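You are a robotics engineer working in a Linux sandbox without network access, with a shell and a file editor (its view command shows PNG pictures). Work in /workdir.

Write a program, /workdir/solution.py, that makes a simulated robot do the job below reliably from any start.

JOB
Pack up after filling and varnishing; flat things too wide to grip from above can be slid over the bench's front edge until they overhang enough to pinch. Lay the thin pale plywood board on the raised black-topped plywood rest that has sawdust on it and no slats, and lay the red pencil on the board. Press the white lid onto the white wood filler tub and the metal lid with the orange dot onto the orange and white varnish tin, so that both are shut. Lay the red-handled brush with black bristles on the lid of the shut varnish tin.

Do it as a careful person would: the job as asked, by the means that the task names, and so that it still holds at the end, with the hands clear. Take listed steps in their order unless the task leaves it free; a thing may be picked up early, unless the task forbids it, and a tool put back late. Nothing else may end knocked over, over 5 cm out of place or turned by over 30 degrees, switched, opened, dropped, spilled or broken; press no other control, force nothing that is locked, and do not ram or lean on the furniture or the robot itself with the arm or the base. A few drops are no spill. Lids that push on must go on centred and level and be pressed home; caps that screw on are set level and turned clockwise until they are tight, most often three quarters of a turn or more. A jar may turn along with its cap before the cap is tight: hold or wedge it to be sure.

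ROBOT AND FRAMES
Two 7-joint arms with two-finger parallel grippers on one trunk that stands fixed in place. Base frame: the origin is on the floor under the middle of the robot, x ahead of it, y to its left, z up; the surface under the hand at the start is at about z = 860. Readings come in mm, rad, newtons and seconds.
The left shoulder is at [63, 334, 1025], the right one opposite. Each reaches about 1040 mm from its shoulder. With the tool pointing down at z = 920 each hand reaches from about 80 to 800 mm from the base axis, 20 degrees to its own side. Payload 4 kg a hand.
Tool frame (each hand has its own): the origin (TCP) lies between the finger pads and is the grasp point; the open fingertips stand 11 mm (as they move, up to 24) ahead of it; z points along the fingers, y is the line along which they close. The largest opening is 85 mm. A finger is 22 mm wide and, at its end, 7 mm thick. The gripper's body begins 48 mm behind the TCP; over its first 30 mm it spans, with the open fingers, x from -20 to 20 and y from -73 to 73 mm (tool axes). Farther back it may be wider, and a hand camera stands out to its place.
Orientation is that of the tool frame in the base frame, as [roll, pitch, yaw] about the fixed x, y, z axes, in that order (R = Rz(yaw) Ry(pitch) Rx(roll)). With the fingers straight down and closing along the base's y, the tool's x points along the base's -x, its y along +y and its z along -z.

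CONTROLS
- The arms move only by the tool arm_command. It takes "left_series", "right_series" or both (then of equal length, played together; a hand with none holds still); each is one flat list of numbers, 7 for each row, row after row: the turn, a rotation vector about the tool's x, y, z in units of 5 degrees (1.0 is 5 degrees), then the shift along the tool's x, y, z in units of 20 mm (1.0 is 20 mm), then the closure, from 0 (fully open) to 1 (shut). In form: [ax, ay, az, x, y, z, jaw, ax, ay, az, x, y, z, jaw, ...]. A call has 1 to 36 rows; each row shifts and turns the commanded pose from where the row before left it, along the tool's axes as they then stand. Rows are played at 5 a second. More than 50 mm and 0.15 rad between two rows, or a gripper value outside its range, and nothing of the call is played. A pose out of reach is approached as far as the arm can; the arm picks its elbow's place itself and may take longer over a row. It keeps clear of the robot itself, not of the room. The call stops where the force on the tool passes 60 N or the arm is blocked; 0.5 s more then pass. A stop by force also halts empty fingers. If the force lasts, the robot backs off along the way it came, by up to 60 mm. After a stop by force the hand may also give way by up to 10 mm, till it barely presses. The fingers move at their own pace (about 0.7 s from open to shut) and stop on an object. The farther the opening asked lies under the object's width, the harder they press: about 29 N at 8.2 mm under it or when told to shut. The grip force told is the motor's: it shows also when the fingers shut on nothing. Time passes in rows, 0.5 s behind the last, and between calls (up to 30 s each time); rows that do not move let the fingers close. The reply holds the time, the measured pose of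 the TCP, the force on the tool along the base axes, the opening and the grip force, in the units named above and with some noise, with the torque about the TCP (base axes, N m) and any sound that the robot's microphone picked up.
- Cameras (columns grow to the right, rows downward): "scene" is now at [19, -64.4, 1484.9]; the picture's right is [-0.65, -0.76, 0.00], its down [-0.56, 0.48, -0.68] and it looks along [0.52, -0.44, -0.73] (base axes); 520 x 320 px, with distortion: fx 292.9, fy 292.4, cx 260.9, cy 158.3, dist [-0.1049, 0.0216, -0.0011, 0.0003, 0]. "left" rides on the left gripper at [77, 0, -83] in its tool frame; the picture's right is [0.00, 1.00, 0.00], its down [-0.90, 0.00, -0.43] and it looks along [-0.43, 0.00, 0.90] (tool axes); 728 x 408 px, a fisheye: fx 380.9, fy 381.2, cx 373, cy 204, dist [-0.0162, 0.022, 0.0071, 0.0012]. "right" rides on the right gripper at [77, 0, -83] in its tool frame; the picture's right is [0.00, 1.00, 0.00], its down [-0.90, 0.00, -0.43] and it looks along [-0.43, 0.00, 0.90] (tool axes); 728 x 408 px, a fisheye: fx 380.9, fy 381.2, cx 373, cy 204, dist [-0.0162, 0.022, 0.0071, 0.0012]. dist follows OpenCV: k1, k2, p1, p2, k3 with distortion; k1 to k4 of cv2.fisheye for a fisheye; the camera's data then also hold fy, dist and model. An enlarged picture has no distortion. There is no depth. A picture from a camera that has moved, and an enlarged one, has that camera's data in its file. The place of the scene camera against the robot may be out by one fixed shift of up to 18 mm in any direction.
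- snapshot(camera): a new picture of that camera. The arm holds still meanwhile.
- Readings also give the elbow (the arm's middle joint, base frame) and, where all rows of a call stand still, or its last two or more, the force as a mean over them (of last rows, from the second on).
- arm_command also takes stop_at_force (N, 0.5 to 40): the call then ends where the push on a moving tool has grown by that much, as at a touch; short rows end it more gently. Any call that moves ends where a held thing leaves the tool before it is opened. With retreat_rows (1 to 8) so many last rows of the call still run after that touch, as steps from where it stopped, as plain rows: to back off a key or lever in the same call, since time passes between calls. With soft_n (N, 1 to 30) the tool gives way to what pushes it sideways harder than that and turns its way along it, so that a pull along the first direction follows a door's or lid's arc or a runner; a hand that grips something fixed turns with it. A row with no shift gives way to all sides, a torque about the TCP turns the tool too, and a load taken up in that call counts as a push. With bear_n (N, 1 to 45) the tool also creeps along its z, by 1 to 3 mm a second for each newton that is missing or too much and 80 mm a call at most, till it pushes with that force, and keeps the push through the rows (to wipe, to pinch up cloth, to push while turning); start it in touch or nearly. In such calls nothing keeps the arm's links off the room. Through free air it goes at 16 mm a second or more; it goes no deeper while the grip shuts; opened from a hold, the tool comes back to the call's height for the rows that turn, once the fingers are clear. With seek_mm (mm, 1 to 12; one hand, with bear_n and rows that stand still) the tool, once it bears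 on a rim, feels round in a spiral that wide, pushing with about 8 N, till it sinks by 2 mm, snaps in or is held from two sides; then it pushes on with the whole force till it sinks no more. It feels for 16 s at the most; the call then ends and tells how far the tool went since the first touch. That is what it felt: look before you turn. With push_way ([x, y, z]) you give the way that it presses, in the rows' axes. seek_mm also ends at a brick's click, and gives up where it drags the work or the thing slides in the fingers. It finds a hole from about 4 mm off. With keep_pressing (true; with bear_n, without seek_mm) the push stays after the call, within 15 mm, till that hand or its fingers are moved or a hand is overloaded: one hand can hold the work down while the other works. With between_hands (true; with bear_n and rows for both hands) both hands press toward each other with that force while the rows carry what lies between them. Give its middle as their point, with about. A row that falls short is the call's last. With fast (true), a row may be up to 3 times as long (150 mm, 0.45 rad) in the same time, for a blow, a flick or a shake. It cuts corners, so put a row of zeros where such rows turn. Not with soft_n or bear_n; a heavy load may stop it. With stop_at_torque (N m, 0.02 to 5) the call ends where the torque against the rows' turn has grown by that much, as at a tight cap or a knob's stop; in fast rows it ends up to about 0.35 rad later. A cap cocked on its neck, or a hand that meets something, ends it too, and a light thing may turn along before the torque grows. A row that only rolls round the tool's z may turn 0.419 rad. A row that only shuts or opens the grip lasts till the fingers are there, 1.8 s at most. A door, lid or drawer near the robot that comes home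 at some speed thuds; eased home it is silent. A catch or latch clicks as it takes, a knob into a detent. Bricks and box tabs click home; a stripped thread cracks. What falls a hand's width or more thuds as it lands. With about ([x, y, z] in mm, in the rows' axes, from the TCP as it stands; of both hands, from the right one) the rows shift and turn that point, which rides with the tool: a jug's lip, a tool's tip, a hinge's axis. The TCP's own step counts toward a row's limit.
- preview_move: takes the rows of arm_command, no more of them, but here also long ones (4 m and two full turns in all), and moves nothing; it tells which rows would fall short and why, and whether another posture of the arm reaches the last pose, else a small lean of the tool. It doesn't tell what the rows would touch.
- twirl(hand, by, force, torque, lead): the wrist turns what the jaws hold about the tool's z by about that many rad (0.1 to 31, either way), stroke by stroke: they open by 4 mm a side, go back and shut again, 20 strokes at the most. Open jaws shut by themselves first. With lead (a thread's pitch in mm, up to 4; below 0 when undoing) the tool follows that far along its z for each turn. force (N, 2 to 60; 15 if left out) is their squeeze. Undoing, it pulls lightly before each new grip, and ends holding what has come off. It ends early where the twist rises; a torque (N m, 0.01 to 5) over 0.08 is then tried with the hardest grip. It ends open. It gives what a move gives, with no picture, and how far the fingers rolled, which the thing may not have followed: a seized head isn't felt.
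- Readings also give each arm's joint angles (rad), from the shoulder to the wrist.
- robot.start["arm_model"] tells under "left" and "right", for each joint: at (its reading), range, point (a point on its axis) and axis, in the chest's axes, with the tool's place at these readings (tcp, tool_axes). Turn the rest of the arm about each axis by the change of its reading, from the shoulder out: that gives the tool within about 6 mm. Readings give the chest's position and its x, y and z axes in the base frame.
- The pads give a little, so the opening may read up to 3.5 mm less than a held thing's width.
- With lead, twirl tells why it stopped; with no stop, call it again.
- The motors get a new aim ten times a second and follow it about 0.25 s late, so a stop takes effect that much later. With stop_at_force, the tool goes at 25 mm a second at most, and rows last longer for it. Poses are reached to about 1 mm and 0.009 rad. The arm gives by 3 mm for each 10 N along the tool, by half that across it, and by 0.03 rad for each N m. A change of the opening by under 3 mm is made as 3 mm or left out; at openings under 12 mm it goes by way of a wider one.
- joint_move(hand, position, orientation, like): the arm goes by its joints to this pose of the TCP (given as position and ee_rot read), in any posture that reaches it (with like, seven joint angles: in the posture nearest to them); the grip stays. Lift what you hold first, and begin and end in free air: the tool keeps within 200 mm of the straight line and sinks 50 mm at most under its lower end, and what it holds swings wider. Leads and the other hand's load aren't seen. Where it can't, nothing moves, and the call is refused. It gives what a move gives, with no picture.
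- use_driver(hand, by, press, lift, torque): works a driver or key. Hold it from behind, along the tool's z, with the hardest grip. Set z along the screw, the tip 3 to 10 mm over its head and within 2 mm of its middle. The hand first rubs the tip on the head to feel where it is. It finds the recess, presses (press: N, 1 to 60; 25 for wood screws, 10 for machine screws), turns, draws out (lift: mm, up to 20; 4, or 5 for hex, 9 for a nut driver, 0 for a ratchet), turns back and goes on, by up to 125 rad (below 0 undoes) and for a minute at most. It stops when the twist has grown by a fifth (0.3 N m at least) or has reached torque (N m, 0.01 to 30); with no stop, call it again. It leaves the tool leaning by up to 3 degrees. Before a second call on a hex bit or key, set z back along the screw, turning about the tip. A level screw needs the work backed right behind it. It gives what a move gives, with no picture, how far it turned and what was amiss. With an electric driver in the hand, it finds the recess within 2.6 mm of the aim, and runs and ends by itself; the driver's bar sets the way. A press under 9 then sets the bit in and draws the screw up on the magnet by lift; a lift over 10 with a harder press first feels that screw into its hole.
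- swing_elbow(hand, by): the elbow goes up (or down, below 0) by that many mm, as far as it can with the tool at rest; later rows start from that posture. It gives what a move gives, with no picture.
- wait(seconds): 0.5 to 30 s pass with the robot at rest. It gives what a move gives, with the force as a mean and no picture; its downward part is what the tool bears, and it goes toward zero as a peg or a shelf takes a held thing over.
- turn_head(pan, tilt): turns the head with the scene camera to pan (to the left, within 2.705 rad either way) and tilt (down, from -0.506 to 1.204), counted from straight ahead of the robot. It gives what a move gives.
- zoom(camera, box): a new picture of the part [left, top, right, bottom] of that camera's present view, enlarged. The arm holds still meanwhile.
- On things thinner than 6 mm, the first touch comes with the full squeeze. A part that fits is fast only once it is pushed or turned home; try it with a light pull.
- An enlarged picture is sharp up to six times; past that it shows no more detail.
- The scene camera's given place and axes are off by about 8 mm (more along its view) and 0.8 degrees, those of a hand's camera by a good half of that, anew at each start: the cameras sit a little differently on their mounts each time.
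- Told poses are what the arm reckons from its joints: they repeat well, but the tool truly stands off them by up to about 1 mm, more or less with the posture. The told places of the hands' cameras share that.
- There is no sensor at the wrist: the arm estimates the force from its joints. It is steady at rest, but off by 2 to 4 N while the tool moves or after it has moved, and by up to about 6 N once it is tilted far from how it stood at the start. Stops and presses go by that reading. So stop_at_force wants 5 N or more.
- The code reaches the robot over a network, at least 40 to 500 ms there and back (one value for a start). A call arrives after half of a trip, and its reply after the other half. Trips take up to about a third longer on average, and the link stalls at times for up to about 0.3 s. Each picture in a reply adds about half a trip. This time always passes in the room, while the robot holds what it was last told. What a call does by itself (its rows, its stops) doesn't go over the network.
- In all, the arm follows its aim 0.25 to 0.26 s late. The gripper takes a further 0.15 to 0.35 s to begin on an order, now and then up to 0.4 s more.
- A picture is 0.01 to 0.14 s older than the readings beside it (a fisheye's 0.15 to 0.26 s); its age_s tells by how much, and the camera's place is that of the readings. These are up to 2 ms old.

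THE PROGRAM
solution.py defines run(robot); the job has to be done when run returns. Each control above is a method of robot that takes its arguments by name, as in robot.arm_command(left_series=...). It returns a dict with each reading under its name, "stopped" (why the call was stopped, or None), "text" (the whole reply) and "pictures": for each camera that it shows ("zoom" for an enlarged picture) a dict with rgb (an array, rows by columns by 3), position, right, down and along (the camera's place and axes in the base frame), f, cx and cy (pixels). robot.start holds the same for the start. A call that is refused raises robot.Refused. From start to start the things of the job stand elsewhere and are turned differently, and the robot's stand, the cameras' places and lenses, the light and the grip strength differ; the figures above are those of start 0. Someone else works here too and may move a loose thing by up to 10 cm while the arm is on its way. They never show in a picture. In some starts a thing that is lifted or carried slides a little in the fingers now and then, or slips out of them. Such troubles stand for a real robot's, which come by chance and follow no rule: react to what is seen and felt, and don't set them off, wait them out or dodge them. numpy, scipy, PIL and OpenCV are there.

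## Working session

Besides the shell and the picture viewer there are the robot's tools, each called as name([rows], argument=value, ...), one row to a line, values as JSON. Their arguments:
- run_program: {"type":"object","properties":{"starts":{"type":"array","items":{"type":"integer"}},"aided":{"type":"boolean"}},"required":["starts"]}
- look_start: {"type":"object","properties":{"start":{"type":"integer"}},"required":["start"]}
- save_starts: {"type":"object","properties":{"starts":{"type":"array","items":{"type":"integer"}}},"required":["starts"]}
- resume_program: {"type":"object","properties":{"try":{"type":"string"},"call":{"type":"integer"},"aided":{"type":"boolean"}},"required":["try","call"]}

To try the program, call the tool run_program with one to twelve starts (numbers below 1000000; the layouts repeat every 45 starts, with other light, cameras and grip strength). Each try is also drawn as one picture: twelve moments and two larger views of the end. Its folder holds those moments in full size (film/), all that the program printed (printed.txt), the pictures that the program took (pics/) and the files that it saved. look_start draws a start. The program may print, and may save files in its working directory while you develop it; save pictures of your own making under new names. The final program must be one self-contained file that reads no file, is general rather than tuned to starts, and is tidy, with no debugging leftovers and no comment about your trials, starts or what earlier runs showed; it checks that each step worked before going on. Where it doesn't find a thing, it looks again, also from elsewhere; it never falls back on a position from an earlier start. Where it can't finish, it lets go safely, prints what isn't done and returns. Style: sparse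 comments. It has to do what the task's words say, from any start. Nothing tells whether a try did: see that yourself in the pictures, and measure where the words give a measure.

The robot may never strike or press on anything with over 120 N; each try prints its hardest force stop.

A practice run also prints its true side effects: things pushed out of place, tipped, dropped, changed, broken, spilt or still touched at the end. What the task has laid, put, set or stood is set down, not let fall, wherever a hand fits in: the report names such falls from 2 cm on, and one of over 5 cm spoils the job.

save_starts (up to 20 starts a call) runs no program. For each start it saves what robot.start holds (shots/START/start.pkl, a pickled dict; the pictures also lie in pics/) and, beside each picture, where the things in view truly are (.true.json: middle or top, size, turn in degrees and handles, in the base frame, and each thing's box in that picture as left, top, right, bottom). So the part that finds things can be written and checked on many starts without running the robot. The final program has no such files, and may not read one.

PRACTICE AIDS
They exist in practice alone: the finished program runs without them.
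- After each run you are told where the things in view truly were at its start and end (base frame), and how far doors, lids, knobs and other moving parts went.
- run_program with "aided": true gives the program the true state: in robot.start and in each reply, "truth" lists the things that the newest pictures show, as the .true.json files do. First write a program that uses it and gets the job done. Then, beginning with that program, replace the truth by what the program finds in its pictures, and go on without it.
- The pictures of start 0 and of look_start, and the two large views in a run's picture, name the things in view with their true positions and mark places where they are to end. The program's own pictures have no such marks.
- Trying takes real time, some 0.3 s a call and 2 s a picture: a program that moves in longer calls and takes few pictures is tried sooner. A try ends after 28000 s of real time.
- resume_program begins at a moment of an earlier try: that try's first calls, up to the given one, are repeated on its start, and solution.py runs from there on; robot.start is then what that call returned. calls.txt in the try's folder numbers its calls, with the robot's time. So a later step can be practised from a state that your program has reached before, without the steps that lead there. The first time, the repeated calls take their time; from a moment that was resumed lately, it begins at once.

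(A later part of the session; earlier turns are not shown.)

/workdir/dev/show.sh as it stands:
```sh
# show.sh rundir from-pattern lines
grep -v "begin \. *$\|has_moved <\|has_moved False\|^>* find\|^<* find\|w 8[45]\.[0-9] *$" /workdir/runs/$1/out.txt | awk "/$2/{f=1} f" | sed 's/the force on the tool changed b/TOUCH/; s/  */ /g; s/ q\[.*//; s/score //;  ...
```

```bash
cd /workdir && cat src/e_look.py; cat dev/z_log.py
```

```text
# Scores from which a sighting counts as a hint and as certain.
LIKELY, SURE = 0.22, 0.33


def apart(one, two, picture):
    """How far apart a picture shows two places of a thing; a pencil may be further off along its length."""
    along, across = two.axes @ (one.xy - two.xy)
    offset = at([along * (0.4 if two.kind == 'pencil' else 1), across] @ two.axes, 0.)
    return norm(np.cross(offset, unit(two.middle - picture.position))) + 0.3 * two.long * abs(one.yaw - two.yaw)


class Lookout:
    """Keeps track of where things are, with the head's and the hands' cameras."""

    def __init__(self, robot):
        self.robot, self.rig, self.hand = robot, Rig(robot), 'right'
        self.things, self.rests, self.unsure, self.snapped = {}, {}, set(KINDS), set()
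        self.frames, self.frame_poses = dict(robot.start['pictures']), dict(self.rig.aim)
        self.errors = dict.fromkeys(self.frames, np.zeros(6))
        self.bench = self.edge = self.rest = self.bay = self.span = None
        self.fixtures, self.raised = [], []

    def solids(self, *without, bench=True):
        return [self.bench] * bench + self.fixtures + [thing for kind, thing in self.things.items() if kind not in without]

    def begin(self, options):
        plan = self.rig.begin(options, self.solids())
        self.hand = plan.hand
        return plan

    def clear_hands(self):
        for hand in sorted(HANDS, key=lambda hand: hand != self.hand):
            self.rig.park(hand, self.solids())

    def masked(self, data, camera, scale=1.):
        picture = Picture(data, self.errors[camera], scale)
        for hand in HANDS:
            picture.cover_balls(*self.rig.shape(hand))
        return picture

    def snapshot(self, camera):
        self.frames[camera] = self.robot.snapshot(camera=camera)['pictures'][camera]
        if camera in HANDS:
            self.frame_poses[camera] = self.rig.pose(camera)
        return self.masked(self.frames[camera], camera)

    def close_up(self, camera, solid, margin=0.):
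        """An enlarged picture of a solid, which is exposed for that part alone; None if it is out of view."""
        rim = solid.outline() + margin * unit(solid.outline() - solid.xy)
        points, frame = np.vstack([at(rim, max(solid.base, BENCH_Z)), at(rim, solid.top)]), Picture(self.frames[camera], self.errors[camera])
        if camera in HANDS:
            (p, rot), (then, rot_then) = self.rig.pose(camera), self.frame_poses[camera]
            points = then + (points - p) @ rot @ rot_then.T
        pixels = np.int32(np.clip(frame.pixels(points), 0, frame.size - 1))
        if np.ptp(pixels, axis=0).min() < 16:
            return None
        data = self.robot.zoom(camera=camera, box=[*pixels.min(0).tolist(), *pixels.max(0).tolist()])['pictures']['zoom']
        return self.masked(data, camera, min(1., 1.6 * norm(points.mean(0) - frame.position) / data['f']))

    def face(self, pan):
        self.rig.note(self.robot.turn_head(pan=float(np.clip(pan, -2.7, 2.7)), tilt=0.8))
        return self.snapshot('scene')

    def look_at(self, target, away, slant=0., yaw=None, hands=HANDS):
        """Points a hand's camera at a place, as nearly from this slant and with this yaw as an arm allows."""
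        options, solids = [], self.solids()
        for hand, turn, lean, flip in itertools.product(hands, np.arange(-3, 4) * 0.6, (-0.15, 0.05, 0.3, 0.55, 0.8), (1, 0)):
            toward = bearing(target - self.rig.chain[hand].shoulder) + turn
            line = at(np.sin(lean) * heading(toward), -np.cos(lean))
            rot = downward(toward + np.pi * flip, (-lean if flip else lean) - 0.36)
            pose = (target - away * line - rot @ CAMERA, rot)
            hidden = distance(target - np.outer(np.arange(110, away, 15), line), solids).min() < 15
            cost = abs(lean - slant) + 0.05 * abs(turn) + hidden + 0.4 * (hand != self.hand)
            cost += 0 if yaw is None else 0.6 * abs(wrap(turn + np.pi * flip - yaw))
            options.append(Option(cost + float(tightness(sweep_gap([pose], hand_balls(85.), solids), 15, 40)), hand, [pose], 85.))
        self.begin(options)

    def onlooker(self, thing):
        """A camera with a free view of what the hand holds: the head's, or else the other hand's."""
        rig, hand, frame = self.rig, self.hand, self.masked(self.frames['scene'], 'scene')
        if frame.sample(frame.open, frame.pixels(at(thing.outline(), thing.top))).mean() > 0.55:
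            return 'scene'
        other, parking, rig.parking[hand] = HANDS[hand == 'left'], rig.parking[hand], rig.joints(hand)
        with contextlib.suppress(Trouble):
            self.look_at(thing.middle, 380., 0.55, hands=[other])
        rig.parking[hand], self.hand = parking, hand
        return other

    def locate(self, picture, guess, *limits):
        if picture is None or picture.position[2] < guess.top + 30:
            return 0., 0., guess
        others = [thing for kind, thing in self.things.items() if kind != guess.kind]
        return locate(picture, picture.clear_at(guess.top, self.raised + others), guess, *limits)

    def sight(self, camera, guess, reach, swing):
        """How well a close-up shows a thing near the guess, the share of it that is in view, and where it is."""
        return self.locate(self.close_up(camera, guess, reach + 15), guess, reach, swing)

    def whereabouts(self, thing, reach, limit, cameras=None, swing=0.2):
        """The thing itself unless close-ups show that it has left its place; then its new place, or None."""
        doubts = []
        for camera in cameras or (self.hand, 'scene'):
            picture = self.close_up(camera, thing, reach + 15)
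            near, far = self.locate(picture, thing, 0., 0.), self.locate(picture, thing, reach, swing)
            score, _, seen = near if near[0] > 0.8 * far[0] else far
            if score > LIKELY and apart(seen, thing, picture) < limit + 2 * (camera == 'scene'):
                return thing
            if near[1] > 0.5 or score > 0.55:
                doubts.append((score, seen if score > SURE else None))
        return max(doubts, key=lambda doubt: doubt[0], default=(0, thing))[1]

    def has_moved(self, thing, limit=5., cameras=None):
        moved = self.whereabouts(thing, 16., limit, cameras) is not thing
        if moved:
            self.unsure.add(thing.kind)
        return moved

    def views(self, last_seen):
        """Pictures of ever more of the bench, each taken when it is asked for."""
        if last_seen:
            yield self.close_up(self.hand, last_seen, 120.)
        self.clear_hands()
        if last_seen:
            yield self.close_up('scene', last_seen, 140.)
        tiles = [self.edge.block(u - 220, u + 220, v - 180, v + 180, REST_Z)
                 for u in np.linspace(self.span[1], self.edge.u(self.rest.xy), 4) for v in (130, 370)]
        for tile in tiles:
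            yield self.close_up('scene', tile)
        for tile in tiles:
            with contextlib.suppress(OutOfReach):
                self.look_at(at(tile.xy, BENCH_Z), 440.)
                yield self.close_up(self.hand, tile)

    def guesses(self, kind, pictures):
        """Where a thing was last seen, and then where pictures hint at it on anything that it may lie on."""
        if kind in self.things:
            yield self.things[kind]
        below = {'pencil': ['board'], 'brush': ['metal lid', 'white lid', 'board']}.get(kind, [])
        supports = [self.things[name] for name in below if name in self.things] + [self.bay] + [self.rest] * (kind not in LID_OF)
        supports += [Block(self.bay.corners, Thing(pot, EX).top) for pot, lid in LID_OF.items() if lid == kind]
        for picture in itertools.chain(pictures, self.views(self.things.get(kind))):
            hints = [self.locate(picture, Thing(kind, s.xy, 0., s.top), 600., np.pi, lambda xy: s.flat_distance(xy) < 0) for s in supports]
            yield from (thing for score, share, thing in sorted(hints, key=lambda hint: -hint[0]) if score > LIKELY and share > 0.5)

    def find(self, kind, pictures=()):
        """Measures a thing from close by, and searches for it if it is not where it was."""
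        lid = self.things.get(LID_OF.get(kind))
        if lid and lid.base > REST_Z - 20 and self.rest.flat_distance(lid.xy) > 0:
            return self.find_under(lid, kind)
        self.unsure.add(kind)
        for k, guess in enumerate(self.guesses(kind, pictures)):
            with contextlib.suppress(OutOfReach):
                self.look_at(at(guess.xy, guess.top), 330. if guess.wide else 260., 0.3 * (k % 2))
                score, share, thing = self.sight(self.hand, guess, 40., 0.5)
                if score > SURE:
                    return self.remember(thing)
        raise Trouble(f'the {kind} is nowhere to be seen')

    def find_under(self, lid, kind):
        """A pot is right under its shut lid; under a loose one it is measured from the side."""
        pot = Thing(kind, lid.xy)
        if kind not in self.snapped:
            self.look_at(pot.middle, 290., 0.8)
            score, _, seen = max((self.sight(camera, pot, 45., 0.) for camera in (self.hand, 'scene')), key=lambda result: result[0] * result[1])
            pot = seen if score > SURE else pot
        return self.remember(pot)

    def remember(self, thing):
        self.things[thing.kind] = thing
        self.unsure.discard(thing.kind)
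        return thing

    def expect(self, thing):
        self.things[thing.kind] = thing
        self.unsure.add(thing.kind)

    def refresh(self):
        """Measures what was handled or has been moved, upper things before those that they may hide."""
        for kind in KINDS:
            if kind in self.unsure or kind in self.snapped or self.has_moved(self.things[kind], 8., ['scene']):
                self.find(kind)

    def find_bench(self):
        first = self.robot.start['head pan, tilt'][0]
        for pan in (first, 0., 0.9, -0.9, 1.8, -1.8):
            length, self.edge = front_edge([self.face(pan)], Edge(pan, 420.), 0.6, 220)
            if length > 450:
                self.bench = self.edge.block(-2000, 2000, 0, 900, BENCH_Z)
                self.fixtures = [self.edge.block(-2000, 2000, 0, 900, BENCH_Z + 235), self.edge.block(-2000, 2000, 560, 900, 2000)]
                return
        raise Trouble('the bench is nowhere to be seen')

    def map_rests(self, pictures, reach):
        """Finds both rests, and marks off the tools and bottles beside and behind them."""
        edge = self.edge
        for kind in RESTS:
            guess = Thing(kind, self.rests[kind].xy if kind in self.rests else edge.xy(0, 135), edge.yaw - np.pi / 2)
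            score, share, seen = max((locate(p, p.open, guess, reach, 0., lambda xy: np.abs(edge.v(xy) - 150) < 50) for p in pictures),
                                     key=lambda result: result[0] * result[1])
            if score < LIKELY and kind not in self.rests:
                raise Trouble(f'the {kind} is nowhere to be seen')
            self.rests[kind] = seen
        self.rest, other = (Block(rest.xy + RESTS[kind] @ rest.axes, REST_Z) for kind, rest in self.rests.items())
        self.span = left, right = edge.u(self.rest.corners).max(), edge.u(other.corners).min()
        self.bench, self.bay = edge.block(-2000, 2000, 0, 900, BENCH_Z), edge.block(left - 60, right + 200, -10, 545, BENCH_Z)
        self.raised = [self.rest, other, edge.block(right + 80, right + 550, 30, 260, REST_Z + 65)]
        self.fixtures = self.raised + [edge.block(left + u0, left + u1, v0, v1, BENCH_Z + height) for u0, u1, v0, v1, height in CLUTTER]

    def calibrate_hand(self, hand):
        """Looks at the hand's side of the bench in five ways, to learn how its camera sits."""
        u, pictures = self.span[0] + 20 if hand == 'left' else self.span[1] - 125, []
        for aside, away, slant, yaw in ((-180, 460., 0., None), (70, 460., 0., None), (0, 330., 0.4, np.pi), (0, 300., 0., 1.7), (0, 300., 0., -1.7)):
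            with contextlib.suppress(OutOfReach):
                self.look_at(at(self.edge.xy(u + aside, 160), BENCH_Z + 30), away, slant, yaw, [hand])
                pictures.append(self.snapshot(hand))
        self.errors[hand] = self_calibrate(pictures)
        return pictures

    def calibrate_head(self):
        """Sets the head's camera by the things that the hands have measured."""
        frame, pairs = Picture(self.frames['scene'], self.errors['scene']), []
        for thing in self.things.values():
            score, share, seen = self.sight('scene', thing, 55., 0.04)
            if score > SURE and share > 0.5:
                pairs.append(((at(seen.xy, seen.top) - frame.position) @ frame.axes, thing))
        self.errors['scene'] = mount_error([frame], lambda: [frame.ground(sight[None], thing.top) - thing.xy for sight, thing in pairs], 3.)

    def survey(self):
        self.find_bench()
        for hand, side in zip(HANDS, (1.5, -1.5)):
            self.rig.parking[hand] = np.array([self.rig.chain[hand].sign[0] * (self.edge.yaw + side), 0.05, 0, 1.3, 0, 1.7, 0])
        self.clear_hands()
        self.map_rests([self.face(self.edge.yaw + turn) for turn in (0.5, 0., -0.5)], 1000.)
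        unexplored = Block(self.bay.corners, REST_Z + 20)
        self.fixtures.append(unexplored)
        pictures = self.calibrate_hand('left') + self.calibrate_hand('right')
        self.edge = front_edge(pictures, self.edge, 0.05, 45)[1]
        self.map_rests(pictures, 70.)
        self.fixtures.append(unexplored)
        self.face(bearing(self.edge.xy(np.mean(self.span) - 80, 250)))
        for kind in KINDS:
            self.find(kind, sorted(pictures, key=lambda picture: norm(picture.position - at(self.bay.xy, 1500.))))
        self.fixtures.remove(unexplored)
        self.clear_hands()
        self.calibrate_head()


# ---- development logging ----
import pickle as _pk, time as _tm, os as _os
np.set_printoptions(precision=1, suppress=True, linewidth=200)
_log = open('out.txt', 'w', buffering=1)
_N = {'plywood shim':'board','wood filler tub':'tub','wood varnish tin':'tin','glue brush':'brush','lid':'metal lid','pencil':'pencil','filler tub lid':'white lid'}
def LOG(*a): print(*a, file=_log)
def _fmt(x):
    if isinstance(x, Thing): return f'<{x.kind} {x.xy[0]:.1f} {x.xy[1]:.1f} {np.degrees(x.yaw):.0f} z{x.base:.0f}>'
    if isinstance(x, (list, tuple)) and len(x) < 4: return '['+' '.join(map(_fmt, x))+']'
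    if isinstance(x, Option): return f'({x.hand} cost {x.cost:.2f} z{x.poses[0][1][:,2]} q{getattr(x, "posture", None)})'
    if isinstance(x, (float, np.floating)): return f'{x:.1f}'
    if isinstance(x, (str, bool, np.bool_, int, type(None))) or (isinstance(x, np.ndarray) and x.size < 8): return str(x)
    return '.'
class _Spy:
    def __init__(s, robot):
        s.r = robot; s.start = robot.start; s.Refused = robot.Refused; s.n = 0; s.last = {}; s.reading = robot.start; s.T = {_N[t['name']]: t for t in robot.start.get('truth') or [] if t['name'] in _N}
        _os.makedirs('data', exist_ok=True)
    def __getattr__(s, name):
        def call(**kw):
            try: r = getattr(s.r, name)(**kw)
            except s.Refused as e:
                LOG('    REFUSED', name, kw.get('hand'), np.array(kw.get('like', 0)), 'from', np.array(s.reading.get(str(kw.get('hand'))+'_joint angles', 0)), str(e)[:200]); raise
            s.n += 1
            if 'clock' in r: s.reading = r
            if name == 'preview_move':
                if 'every row' not in r['text']: LOG('   ', s.n, 'PREVIEW', r['text'][:200])
            elif name == 'arm_command' or (name == 'joint_move' and (r['stopped'] or np.abs(np.subtract(kw['like'], r[kw['hand']+'_joint angles'])).max() > 0.3)):
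                h = kw.get('hand') or ('left' if 'left_series' in kw else 'right')
                LOG('   ', s.n, f"{r['clock']:.0f}s", name[0], h[0], np.array(r[h+'_position']), 'F', np.array(r[h+'_contact_force']), 'w', r[h+'_gripper_width'], ' '.join(f'{k[:4]}={v}' for k, v in kw.items() if k in ('bear_n', 'stop_at_force')), (r['stopped'] or '').split(':')[-1][:32], 'HEARD '+str(r['heard']) if 'heard' in r else '', 'OUT OF REACH' if 'out of reach' in r['text'] else '', f"LIKE {np.array(kw['like'])} {np.array(r[h+'_joint angles'])}" if 'like' in kw else '')
            elif 'heard' in r: LOG('   ', s.n, name, 'HEARD', r['heard'])
            for c, p in r.get('pictures', {}).items():
                cv2.imwrite(f'data/{s.n:03d}_{c}.png', p['rgb'][:, :, ::-1])
                _pk.dump(({k: v for k, v in p.items() if k != 'rgb'}, r.get('truth') or [], {k: v for k, v in s.reading.items() if k.startswith(('left', 'right'))}, list(_stack)), open(f'data/{s.n:03d}_{c}.pkl', 'wb'))
                s.pic = s.n
            for t in r.get('truth') or []:
                if t['name'] in _N:
                    s.T[_N[t['name']]] = t; v = (*t['centre'], t.get('yaw'), t.get('tilt'))
                    if s.last.get(t['name']) != v:
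                        s.last[t['name']] = v; LOG('        TRUE', _N[t['name']], *[int(a) if a is not None else a for a in v])
            return r
        return call
_stack = []
def _trace(cls, name):
    f = getattr(cls, name, None)
    if f is None: return
    def g(self, *a, **k):
        LOG('>'*(len(_stack)+1), name, *map(_fmt, a)); _stack.append(name+' '+' '.join(map(_fmt, a))); t = _tm.process_time()
        try:
            r = f(self, *a, **k)
        except Trouble as e:
            LOG('!'*len(_stack), name, type(e).__name__, str(e)[:90]); raise
        finally:
            _stack.pop()
        if r is not None: LOG('<'*(len(_stack)+1), name, _fmt(r), f'cpu{_tm.process_time()-t:.1f}')
        return r
    setattr(cls, name, g)
for _n in 'survey calibrate_hand calibrate_head find find_under has_moved take_aim drag relocate let_go refresh pick_and_lay slide_to_edge pinch_and_set centre_lid press_lid lay_board lay_pencil shut lay_brush begin'.split(): _trace(Job, _n)
_locate, _masked = Lookout.locate, Lookout.masked
def _masked2(self, data, camera, scale=1.):
    p = _masked(self, data, camera, scale); p.meta = (self.robot.pic, camera, self.errors[camera], scale); return p
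def _locate2(self, picture, guess, *limits):
    r = _locate(self, picture, guess, *limits)
    if picture is not None:
        t = self.robot.T.get(guess.kind); e = np.subtract(r[2].middle, t['centre']) if t else None
        if limits[0] == 0: self._near = r; return r
        if limits[0] < 200 or r[0] > LIKELY: LOG('    SEE', picture.meta[0], picture.meta[1], f'r{limits[0]:.0f}', _fmt(r[2]), f'score {r[0]:.2f} share {r[1]:.2f} off {apart(r[2], guess, picture):.1f} err', e, *([f'near {self._near[0]:.2f} {self._near[1]:.2f}'] if getattr(self, '_near', 0) and abs(self._near[0]-r[0]) > .05 else []))
        self._near = 0
        d = lambda x: (x.kind, x.xy, x.yaw, x.base)
        _pk.dump((picture.meta, d(guess), limits[:2], r[:2], d(r[2]), t, [d(x) for x in self.things.values()], list(_stack)), _sights); _sights.flush()
    return r
_sights = open('sights.pkl', 'wb'); Lookout.locate, Lookout.masked = _locate2, _masked2
_survey = Job.survey
def _survey2(self):
    _survey(self); LOG('SURVEY', np.degrees(self.edge.yaw), self.edge.offset, self.rest.xy, self.span, {k: (e[:3], np.degrees(e[3:])) for k, e in self.errors.items()})
Job.survey = _survey2
_run = run
def run(robot):
    t = _tm.time()
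    try: _run(_Spy(robot))
    except Exception as e:
        import traceback; LOG('CRASH', traceback.format_exc()); raise SystemExit('CRASH '+repr(e)[:150])
    finally: LOG('REAL', round(_tm.time()-t), 'CPU', round(_tm.process_time()))
```

```bash
cd /workdir && sh dev/show.sh 021_start48 "pinch_and_set <metal" 140 | tail -110
```

```text
 TRUE metal lid 741 -243 1043 -75 0
<<< take_aim [[[ 683.2 -228.9 978.8] .] <metal lid 740.4 -246.2 15 z977>] cpu0.4
 407 713s a r [ 682.8 -228. 980.9] F [-3.9 0.3 3.4] w 3.6 stop=6.0 
 TRUE metal lid 741 -244 981 -75 0
 408 714s a r [ 682.8 -228. 980.9] F [-4. 0.4 3.4] w 12.7 
 TRUE metal lid 741 -244 979 -75 0
 409 716s a r [ 682.8 -228.1 980.9] F [-4. 0.4 3.4] w 30.0 
 410 718s a r [ 650.4 -204.8 980.6] F [-3.1 1.2 3. ] w 30.0 
 411 719s a r [ 645.6 -203.2 1038.6] F [-4.3 0.4 1.9] w 30.0 
>> centre_lid <metal lid 740.4 -246.2 15 z977> <tin 765.8 -248.4 0 z860> 3.5
 415 725s a r [ 658.6 -238.7 1027.7] F [-4.1 1.1 3.6] w 52.8 
<<< begin (right cost 0.23 z[ 1. -0.1 -0. ]
 SEE 416 right r16 <metal lid 738.4 -243.7 15 z977> 0.73 0.73 off 2.7 err [-2.6 0.3 -0.2]
 417 726s a r [ 658.7 -239.1 1003. ] F [-3.2 0.6 3.8] w 52.8 
 418 729s a r [ 658.4 -239.5 973.4] F [-4.8 1.1 3.2] w 52.8 stop=7.0 
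 SEE 419 right r16 <metal lid 735.9 -243.2 15 z977> 0.55 1.00 off 3.2 err [-5.1 0.8 -0.2]
 420 733s a r [ 702.9 -243.1 972.8] F [-6.9 1.6 3.8] w 53.3 stop=10.0 
 TRUE metal lid 766 -249 979 -76 0
 421 735s a r [ 689.4 -242.2 973. ] F [-3.8 1.2 3.3] w 52.8 
 TRUE tin 815 -327 913 -165 90
 TRUE metal lid 929 -673 874 84 13
 422 736s a r [ 689.8 -242.1 1028.4] F [-4.7 0. 3.2] w 52.8 
 TRUE metal lid 929 -675 862 54 0
>> press_lid <metal lid 765.8 -248.4 15 z977> <tin 765.8 -248.4 0 z860>
 429 754s a r [ 746.4 -250.6 1055.1] F [-3.9 0.2 2.6] w 19.9 
<<< begin (right cost 0.46 z[ 0.9 0.1 -0.3]
 430 756s a r [ 745.8 -251. 1015.4] F [-3. 1. 2.2] w 19.9 
 SEE 431 right r16 <metal lid 771.6 -268.4 15 z977> 0.12 0.37 off 20.7 err [-157.4 406.6 116.8]
 SEE 432 scene r16 <metal lid 755.1 -236.9 15 z977> 0.03 0.40 off 10.7 err [-173.9 438.1 116.8]
 433 762s a r [ 746. -250.3 990.6] F [-3.2 0. 3.6] w 19.9 stop=5.0 
 434 764s a r [ 746.2 -250.7 1056.4] F [-2.9 0.6 2.2] w 19.9 
> refresh
 SEE 435 scene r16 <brush 542.1 -304.4 82 z860> 0.75 0.89 off 2.4 err [-1.9 -2.4 -0.5]
 SEE 436 scene r16 <pencil 464.9 370.7 26 z979> 0.81 1.00 off 1.6 err [-3.1 -3.3 0. ]
 SEE 437 scene r16 <white lid 706.1 -87.4 0 z968> 0.76 1.00 off 2.0 err [-4.9 -0.4 0.8]
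<<< begin (right cost 0.23 z[ 0.4 0. -0.9]
 SEE 442 right r40 <metal lid 778.8 -230.4 15 z977> 0.12 1.00 off 22.2 err [-150.2 444.6 116.8]
 SEE 447 scene r600 <metal lid 770.3 -206.9 0 z860> 0.22 0.47 off 134.8 err [-158.7 468.1 -0.2]
 SEE 447 scene r600 <metal lid 699.8 -79.7 0 z977> 0.31 0.80 off 125.5 err [-229.2 595.3 116.8]
<<< begin (right cost 0.12 z[ 0.6 0.2 -0.8]
 SEE 451 right r40 <metal lid 713.1 -93.9 0 z977> 0.22 1.00 off 19.3 err [-215.9 581.1 116.8]
 SEE 452 scene r600 <metal lid 565.1 -256.2 0 z860> 0.24 0.65 off 93.2 err [-363.9 418.8 -0.2]
<<< begin (right cost 0.11 z[ 0.4 0.1 -0.9]
 SEE 455 right r40 <metal lid 558.1 -265.2 0 z860> 0.18 0.62 off 11.4 err [-370.9 409.8 -0.2]
 SEE 456 scene r600 <metal lid 393.6 -263.7 0 z977> 0.25 0.37 off 184.0 err [-535.4 411.3 116.8]
 SEE 457 scene r600 <metal lid 715.3 -92.2 0 z860> 0.26 0.42 off 128.3 err [-213.7 582.8 -0.2]
 SEE 457 scene r600 <metal lid 648.3 100.8 0 z977> 0.23 0.40 off 273.1 err [-280.7 775.8 116.8]
 SEE 458 scene r600 <metal lid 717.1 -81.9 0 z860> 0.25 0.42 off 136.5 err [-211.9 593.1 -0.2]
 SEE 458 scene r600 <metal lid 700.1 -79.7 0 z977> 0.23 1.00 off 125.6 err [-228.9 595.3 116.8]
<<< begin (right cost 0.04 z[ 0.6 0.2 -0.8]
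 SEE 461 right r40 <metal lid 709.8 -95.7 0 z977> 0.22 1.00 off 18.7 err [-219.2 579.3 116.8]
 SEE 462 scene r600 <metal lid 716.6 -86.9 0 z860> 0.28 0.40 off 132.7 err [-212.4 588.1 -0.2]
 SEE 462 scene r600 <metal lid 365.7 291.9 0 z970> 0.32 0.45 off 83.9 err [-563.3 966.9 109.8]
 SEE 463 scene r600 <metal lid 698.1 -92.7 0 z977> 0.30 0.73 off 114.4 err [-230.9 582.3 116.8]
<<< begin (right cost 0.10 z[ 0.4 0.1 -0.9]
 SEE 466 right r40 <metal lid 703.1 -93.2 0 z977> 0.18 1.00 off 5.0 err [-225.9 581.8 116.8]
 SEE 467 scene r600 <metal lid 365.7 292.1 0 z970> 0.33 0.45 off 83.8 err [-563.3 967.1 109.8]
 SEE 468 scene r600 <metal lid 535.2 472.9 0 z970> 0.23 0.45 off 87.5 err [-393.8 1147.9 109.8]
 SEE 468 scene r600 <metal lid 779.8 120.1 0 z977> 0.28 0.45 off 334.8 err [-149.2 795.1 116.8]
<<< begin (right cost 0.32 z[ 0.1 0.2 -1. ]
<<< begin (right cost 0.12 z[ 0.3 0.2 -0.9]
 SEE 475 right r600 <metal lid 520.1 -331.2 0 z977> 0.26 0.45 off 164.0 err [-408.9 343.8 116.8]
<<< begin (right cost 0.13 z[ 0.4 0.2 -0.9]
 SEE 479 right r600 <metal lid 719.6 -89.4 0 z860> 0.22 0.38 off 144.5 err [-209.4 585.6 -0.2]
 SEE 479 right r600 <metal lid 613.8 163.6 0 z977> 0.29 0.42 off 330.2 err [-315.2 838.6 116.8]
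<<< begin (right cost 0.36 z[ 0.6 0.2 -0.8]
 SEE 482 right r600 <metal lid 830.1 -362.7 0 z860> 0.30 0.67 off 307.7 err [-98.9 312.3 -0.2]
 SEE 482 right r600 <metal lid 650.6 195.1 0 z977> 0.29 0.63 off 366.6 err [-278.4 870.1 116.8]
<<< begin (right cost 0.11 z[ 0.5 0.3 -0.8]
 SEE 486 right r40 <metal lid 814.1 -332.4 0 z860> 0.11 0.95 off 34.2 err [-114.9 342.6 -0.2]
<<< begin (right cost 0.37 z[ 0.3 0.3 -0.9]
 SEE 491 right r40 <metal lid 656.1 242.6 0 z977> 0.23 1.00 off 47.8 err [-272.9 917.6 116.8]
<<< begin (right cost 0.14 z[ 0.3 0.3 -0.9]
 SEE 495 right r600 <metal lid 802.6 109.1 0 z977> 0.24 0.75 off 332.9 err [-126.4 784.1 116.8]
<<< begin (right cost 0.04 z[ 0.5 0.3 -0.8]
 SEE 498 right r40 <metal lid 775.1 123.3 0 z977> 0.16 1.00 off 30.6 err [-153.9 798.3 116.8]
<<< begin (right cost 0.35 z[ 0.5 0.4 -0.8]
 SEE 501 right r600 <metal lid 575.7 363.1 0 z970> 0.23 0.47 off 109.0 err [-353.3 1038.1 109.8]
 SEE 501 right r600 <metal lid 654.3 218.8 0 z977> 0.28 1.00 off 317.9 err [-274.7 893.8 116.8]
<<< begin (right cost 0.32 z[ 0.5 0.4 -0.8]
 SEE 504 right r40 <metal lid 651.3 247.3 0 z977> 0.37 1.00 off 28.2 err [-277.7 922.3 116.8]
<<<< begin (right cost 0.15 z[ 0.2 0.9 -0.4]
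 SEE 509 right r45 <tin 666.1 223.3 0 z860> 0.34 0.71 off 23.9 err [-148.9 550.3 5.5]
 SEE 510 scene r45 <tin 622.3 268.8 0 z860> 0.26 0.71 off 33.2 err [-192.7 595.8 5.5]
 SEE 511 scene r16 <board 457.7 367.6 26 z970> 0.80 1.00 off 4.5 err [-5.3 -4.4 0.5]
> shut tin
<<< begin (right cost 0.42 z[ 0.1 0.6 -0.8]
 SEE 515 right r40 <metal lid 661.6 248.1 0 z977> 0.39 1.00 off 10.2 err [-267.4 923.1 116.8]
<<<< begin (right cost 0.12 z[ 0.2 0.9 -0.4]
 SEE 519 right r45 <tin 660.1 208.6 0 z860> 0.34 0.74 off 27.8 err [-154.9 535.6 5.5]
 SEE 520 scene r45 <tin 645.3 276.8 0 z860> 0.24 0.68 off 32.9 err [-169.7 603.8 5.5]
>> centre_lid <metal lid 661.6 248.1 0 z977> <tin 660.1 208.6 0 z860> 6.0
!!! begin OutOfReach no arm reaches there
!! centre_lid OutOfReach no arm reaches there
>> drag [<metal lid 661.6 248.1 0 z977> <metal lid 660.1 208.6 0 z977>]
 531 913s a l [ 671.9 248.6 1074.1] F [-0.1 -0.3 -1.2] w 30.5 
<<< begin (left cost 0.62 z[ 0. 0. -1.]
 532 914s a l [ 671.2 248.3 1020.1] F [-1. 0.2 0.4] w 30.5 
 SEE 533 left r16 <metal lid 642.1 250.3 0 z977> 0.19 0.60 off 15.8 err [-286.9 925.3 116.8] near 0.12 0.72
 SEE 534 scene r16 <metal lid 650.6 248.8 0 z977> 0.12 0.88 off 7.7 err [-278.4 923.8 116.8]
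<<< has_moved True cpu0.2
 535 916s a l [ 671.8 247.2 1073.7] F [ 0.4 -0.1 -2.4] w 30.5 
!! drag Moved the metal lid is no longer where it was seen
! shut Moved the metal lid is no longer where it was seen
> let_go
> refresh
 SEE 536 scene r16 <brush 542.1 -304.4 82 z860> 0.73 0.89 off 2.4 err [-1.9 -2.4 -0.5]
 SEE 537 scene r16 <pencil 465.1 371.0 26 z979> 0.81 1.00 off 1.6 err [-2.9 -3. 0. ]
 SEE 538 scene r16 <white lid 706.1 -87.4 0 z968> 0.79 1.00 off 2.0 err [-4.9 -0.4 0.8]
<<< begin (left cost 0.15 z[ 0.4 0.2 -0.9]
```

```bash
cd /workdir && for s in 50 82; do echo == $s; sh dev/show.sh 021_start$s "centre_lid <metal" 26; cat runs/021_start$s/printed.txt | head -20; done; cat runs/021_start48/printed.txt | head
```

```text
== 50
>> centre_lid <metal lid 699.6 346.8 0 z977> <tin 713.4 362.6 0 z860> 3.5
 385 829s j l [ 636.6 251.3 1122.6] F [-0.3 1. 4.9] w 30.0 LIKE [-1.9 -1.3 -1.8 1.5 -2.4 -0.9 1.5] [-2.1 -1. -2.3 1.5 -1.9 -1.3 1.1]
 389 836s a l [ 646. 285.1 1028.2] F [-0.5 0.8 3.6] w 52.8 
<<< begin (left cost 0.13 z[ 0.7 0.8 -0. ]
 SEE 390 left r16 <metal lid 697.3 344.8 0 z977> 0.61 0.70 off 1.9 err [-1.7 -2.2 -0.2]
 391 837s a l [ 645.6 285.2 1002.6] F [0.2 0.6 4.4] w 52.8 
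 392 840s a l [645.7 284.7 972.5] F [0.5 1.1 5. ] w 52.8 stop=7.0 
 SEE 393 left r16 <metal lid 696.6 344.5 0 z977> 0.52 1.00 off 1.6 err [-2.4 -2.5 -0.2]
 394 844s a l [672.3 316.3 973. ] F [-1.3 0.4 3.2] w 52.8 stop=10.0 
 TRUE tin 802 394 943 -9 13
 TRUE metal lid 741 379 1008 -52 25
 395 846s a l [662.8 305.1 972.9] F [-0.4 1.5 3.3] w 52.8 
 TRUE tin 854 369 926 11 6
 TRUE metal lid 638 325 862 16 180
 396 848s a l [ 663.6 304.4 1027.9] F [ 0.1 -0.4 2.6] w 52.8 
 TRUE tin 891 387 927 105 3
>> press_lid <metal lid 713.4 362.6 0 z977> <tin 713.4 362.6 0 z860>
 TRUE tin 889 383 926 49 10
 TRUE tin 890 379 928 164 12
 TRUE metal lid 638 325 862 15 180
 TRUE tin 887 376 928 38 11
 400 856s a l [ 701.8 346.8 1054.9] F [0.7 0.9 3. ] w 20.0 
 TRUE tin 889 375 928 165 12
<<< begin (left cost 0.24 z[ 0.6 0.8 -0.3]
 401 857s a l [ 701.6 347.4 1016.1] F [1. 0.9 3.6] w 20.0 
 TRUE tin 896 382 928 172 12
Not done: shut the varnish tin, lay the brush on the tin (the tin is nowhere to be seen).
== 82
>> centre_lid <metal lid 767.6 -246.0 0 z977> <tin 789.4 -249.0 0 z860> 3.5
 399 752s j l [ 880.1 -20.4 1199.1] F [-0.1 1.9 0.9] w 30.0 LIKE [ 1.1 1.3 1.6 1.1 0.9 0. -2.2] [ 1. 1.1 1. 1.1 1.9 0.4 -2.6]
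 403 759s a l [ 686.3 -235.1 1027.9] F [ 0. 1.6 -0.5] w 52.8 
<<< begin (left cost 0.16 z[ 1. -0.1 -0. ]
 SEE 404 left r16 <metal lid 766.8 -248.5 0 z977> 0.70 0.72 off 2.6 err [-0.2 -2.5 -0.2]
 405 761s a l [ 686.2 -235. 1003. ] F [ 1. 1.4 -0.2] w 52.8 
 406 763s a l [ 686.3 -234.7 973. ] F [0.2 1.9 0.3] w 52.8 stop=7.0 
 SEE 407 left r16 <metal lid 766.1 -247.8 0 z977> 0.63 1.00 off 2.0 err [-0.9 -1.8 -0.2]
 408 768s a l [ 726.5 -239.8 973.8] F [1. 1.5 0.7] w 52.8 stop=10.0 
 TRUE tin 855 -275 931 -164 15
 TRUE metal lid 860 -298 995 -96 16
 409 770s a l [ 712.3 -238.5 972.4] F [0.6 1.4 0.7] w 52.8 
 TRUE tin 827 -252 930 55 1
 TRUE metal lid 868 -505 862 128 180
 410 771s a l [ 713.3 -238.4 1026.9] F [-0.1 2. -0.6] w 52.8 
 TRUE tub 773 -102 917 160 1
 TRUE tin 814 -199 924 -42 5
 TRUE white lid 773 -101 973 -86 1
>> press_lid <metal lid 789.4 -249.0 0 z977> <tin 789.4 -249.0 0 z860>
 TRUE tub 773 -99 917 160 0
 TRUE tin 806 -204 927 -150 9
 TRUE white lid 773 -99 972 -86 0
 TRUE tub 776 -74 917 160 0
 TRUE tin 757 -190 927 -14 10
 TRUE white lid 776 -74 972 -86 0
 TRUE tin 758 -190 927 -135 10
Not done: shut the varnish tin, lay the brush on the tin (no arm can take the metal lid from the edge).
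Not done: shut the varnish tin, lay the brush on the tin (the metal lid is no longer where it was seen).
```

View /workdir/runs/021_start48/film.png

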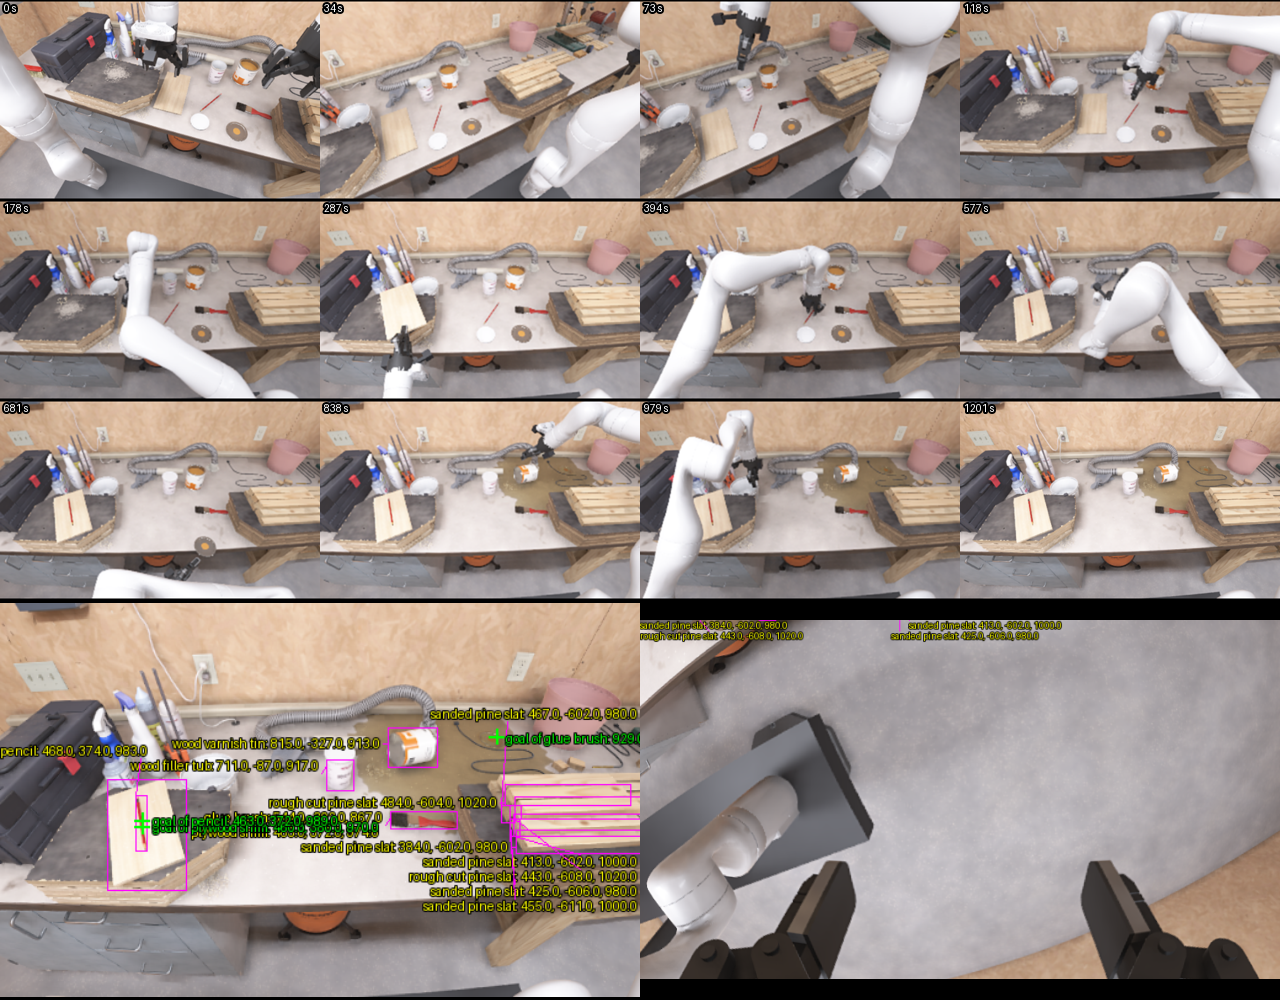

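```bash
cd /workdir && ls runs | tr '\n' ' '; echo; for d in runs/*; do f=$d/out.txt; [ -f $f ] || f=$d/printed.txt; if grep -q "centre_lid <metal" $f 2>/dev/null; then echo "== $d"; awk '/TRUE tin/{t=$0} /centre_lid <metal/{if(!f){print t}; f=1} /press_lid/{if(f) exit} f' $f | grep -v "SEE\|has_moved\|begin \. *$\|LIKE" | sed 's/the force on the tool changed b/TOUCH/; s/  */ /g; s/ q\[.*//' | grep "TRUE\|begin\|stop=10\|centre" | head -7 | tr '\n' '|' | cut -c1-420; echo; fi; done
```

```text
002_start1 005_start1 006_start1 007_start1 008_start1 009_start1 010_start1 011_start1 012_start1 013_start2 013_start3 013_start6 014_start3 015_start3 016_start3 017_start0 017_start11 017_start16 017_start17 017_start19 017_start22 017_start37 017_start5 017_start8 018_start0 018_start11 018_start16 018_start17 018_start19 018_start22 018_start37 018_start5 018_start8 019_start12 019_start19 019_start37 020_start46 020_start47 021_start45 021_start48 021_start50 021_start56 021_start67 021_start82 
== runs/012_start1
 TRUE tin 720 -290 918 -90 0|>> centre_lid <metal lid 699.0 -292.0 -74 z977> <tin 720.0 -290.0 -90 z860> 3.5|>>> begin . 52.5|<<< begin (left cost 0.11 z[ 1. 0.1 -0. ]| 422 911s a l [ 655.7 -295.8 972.8] F [-1.5 -1.4 0.9] w 52.4 stop=10.0 | TRUE metal lid 720 -289 979 -73 0|>>> begin . 85.0|

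== runs/013_start2
 TRUE tin 725 -451 918 -169 0|>> centre_lid <metal lid 703.0 -441.0 -104 z977> <tin 725.0 -451.0 -169 z860> 3.5|>>> begin . 52.5|<<< begin (right cost 0.23 z[ 0. 0. -1.]| 319 727s a r [ 675.7 -428.1 983.8] F [-4. -1.8 0. ] w 53.3 stop=10.0 | TRUE tin 727 -452 918 -170 0| TRUE metal lid 727 -452 979 -105 0|

== runs/013_start3
 TRUE tin 768 -247 918 -163 0|>> centre_lid <metal lid 741.0 -244.0 -75 z977> <tin 768.0 -247.0 -163 z860> 3.5|>>> begin . 52.5|<<< begin (right cost 0.50 z[ 0. 0. -1.]| 364 668s a r [ 716.4 -241.5 983.2] F [ 1.2 -2.7 0.3] w 52.4 stop=10.0 | TRUE tin 776 -176 929 -172 13| TRUE metal lid 891 -323 907 -140 58|

== runs/013_start6
 TRUE tin 809 -386 918 122 0|>> centre_lid <metal lid 787.0 -382.0 -90 z977> <tin 809.0 -386.0 122 z860> 3.5|>>> begin . 52.5|<<< begin (right cost 0.48 z[ 0.9 -0.4 -0. ]| 336 651s a r [ 751.2 -362.3 973.4] F [-4.2 -2. -0.4] w 53.2 stop=10.0 | TRUE tin 811 -387 918 122 0| TRUE metal lid 810 -387 979 -87 0|

== runs/018_start0
 TRUE tin 214 -857 918 24 0|>> centre_lid <metal lid 214.4 -832.5 -165 z977> <tin 214.0 -857.0 24 z860> 3.5|<<< begin (right cost 1.02 z[ 0. 0. -1.]| 340 657s a r [ 242.1 -809.5 983.8] F [2.1 3.6 2.7] w 53.1 stop=10.0 | TRUE tin 213 -858 919 24 0| TRUE metal lid 208 -857 979 -159 0| TRUE tin 213 -858 918 24 0|

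== runs/018_start11
 TRUE tin 668 -447 918 -82 0|>> centre_lid <metal lid 647.1 -432.4 -105 z977> <tin 668.0 -447.0 -82 z860> 3.5|<<< begin (right cost 1.04 z[ 0. 0. -1.]| 308 572s a r [ 645.3 -398.4 983.5] F [-1.7 1.9 -0.8] w 53.1 stop=10.0 | TRUE tin 669 -448 918 -82 0| TRUE metal lid 666 -452 979 -99 0|

== runs/018_start16
 TRUE tin 711 -245 918 13 0|>> centre_lid <metal lid 690.1 -243.5 -92 z977> <tin 711.0 -245.0 13 z860> 3.5|<<< begin (left cost 0.11 z[ 1. -0.1 -0. ]| 260 467s a l [ 647.4 -240.6 973.3] F [-4.2 -0.6 0.8] w 53.6 stop=10.0 | TRUE tin 712 -245 918 13 0| TRUE metal lid 711 -245 979 -93 0|

== runs/018_start17
 TRUE tin 846 -451 918 -1 0|>> centre_lid <metal lid 825.0 -438.4 -105 z977> <tin 846.0 -451.0 -1 z860> 3.5|<<< begin (right cost 1.02 z[ 0.5 -0.8 -0.3]| 298 535s a r [ 815. -394.8 979.8] F [-4. 0.5 2.7] w 53.2 stop=10.0 | TRUE metal lid 844 -455 979 -97 0|

== runs/018_start19
 TRUE tin 722 -360 918 78 0|>> centre_lid <metal lid 701.7 -351.4 -105 z977> <tin 722.0 -360.0 78 z860> 3.5|<<< begin (left cost 0.09 z[ 0.9 -0.4 -0. ]| 260 538s a l [ 662.6 -335.6 973.8] F [-2.7 3.2 0.4] w 53.2 stop=10.0 | TRUE metal lid 721 -361 979 -107 0|

== runs/018_start37
 TRUE tin 790 -248 918 -156 0|>> centre_lid <metal lid 768.2 -244.9 -90 z977> <tin 790.0 -248.0 -156 z860> 3.5|<<< begin (left cost 0.10 z[ 1. -0.1 -0. ]| 336 588s a l [ 728.1 -239.4 972.5] F [-0.9 0.5 -2.8] w 52.8 stop=10.0 | TRUE tin 838 -291 923 -159 3| TRUE metal lid 903 -334 980 -109 11| TRUE tin 789 -240 925 159 7|

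== runs/018_start8
 TRUE tin 741 -553 918 -97 0|>> centre_lid <metal lid 724.0 -535.4 -120 z977> <tin 741.0 -553.0 -97 z860> 3.5|<<< begin (right cost 1.87 z[ 0.2 -0.9 -0.3]| 272 540s a r [ 725.4 -490.8 979.6] F [-0.4 -1.7 1.5] w 53.3 stop=10.0 | TRUE metal lid 740 -555 979 -109 0|

== runs/020_start47
 TRUE tin 725 -451 918 -169 0|>> centre_lid <metal lid 700.4 -443.0 0 z977> <tin 724.3 -451.8 0 z860> 3.5|<<< begin (right cost 0.32 z[ 0. 0. -1.]| 412 758s a r [ 673. -433.6 984.8] F [-2.9 0.5 0.9] w 53.1 stop=10.0 | TRUE tin 726 -452 918 -168 0| TRUE metal lid 725 -452 979 -87 0|

== runs/021_start45
 TRUE tin 214 -857 918 24 0|>> centre_lid <metal lid 218.9 -836.1 -60 z977> <tin 212.0 -855.9 0 z860> 3.5|<<< begin (right cost 0.49 z[-0.3 -0.9 -0. ]| 368 698s a r [ 233.9 -796.3 973.1] F [-0.5 -0.5 2.1] w 53.2 stop=10.0 | TRUE tin 214 -857 918 23 0| TRUE metal lid 213 -857 979 164 0| TRUE tin 214 -857 918 24 0|

== runs/021_start48
 TRUE tin 768 -247 918 -163 0|>> centre_lid <metal lid 740.4 -246.2 15 z977> <tin 765.8 -248.4 0 z860> 3.5|<<< begin (right cost 0.23 z[ 1. -0.1 -0. ]| 420 733s a r [ 702.9 -243.1 972.8] F [-6.9 1.6 3.8] w 53.3 stop=10.0 | TRUE metal lid 766 -249 979 -76 0| TRUE tin 815 -327 913 -165 90| TRUE metal lid 929 -673 874 84 13|

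== runs/021_start50
 TRUE tin 713 364 918 -8 0|>> centre_lid <metal lid 699.6 346.8 0 z977> <tin 713.4 362.6 0 z860> 3.5|<<< begin (left cost 0.13 z[ 0.7 0.8 -0. ]| 394 844s a l [672.3 316.3 973. ] F [-1.3 0.4 3.2] w 52.8 stop=10.0 | TRUE tin 802 394 943 -9 13| TRUE metal lid 741 379 1008 -52 25| TRUE tin 854 369 926 11 6|

== runs/021_start56
 TRUE tin 668 -447 918 -82 0|>> centre_lid <metal lid 644.8 -434.1 -15 z977> <tin 665.7 -448.7 0 z860> 3.5|<<< begin (right cost 1.07 z[ 0. 0. -1.]| 422 791s a r [ 628.8 -408.7 984.3] F [-2.1 2.2 1.8] w 53.1 stop=10.0 | TRUE tin 669 -448 918 -83 0| TRUE metal lid 667 -449 979 -103 0|

== runs/021_start67
 TRUE tin 696 -324 918 -15 0|>> centre_lid <metal lid 673.8 -310.1 -15 z977> <tin 694.7 -324.7 0 z860> 3.5|<<< begin (right cost 0.10 z[ 0.8 -0.6 -0. ]| 406 810s a r [ 643.1 -287.9 972.9] F [-4.6 2. 1.1] w 53.2 stop=10.0 | TRUE tin 696 -324 918 -16 0| TRUE metal lid 695 -324 979 -105 0|

== runs/021_start82
 TRUE tin 790 -248 918 -156 0|>> centre_lid <metal lid 767.6 -246.0 0 z977> <tin 789.4 -249.0 0 z860> 3.5|<<< begin (left cost 0.16 z[ 1. -0.1 -0. ]| 408 768s a l [ 726.5 -239.8 973.8] F [1. 1.5 0.7] w 52.8 stop=10.0 | TRUE tin 855 -275 931 -164 15| TRUE metal lid 860 -298 995 -96 16| TRUE tin 827 -252 930 55 1|
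```

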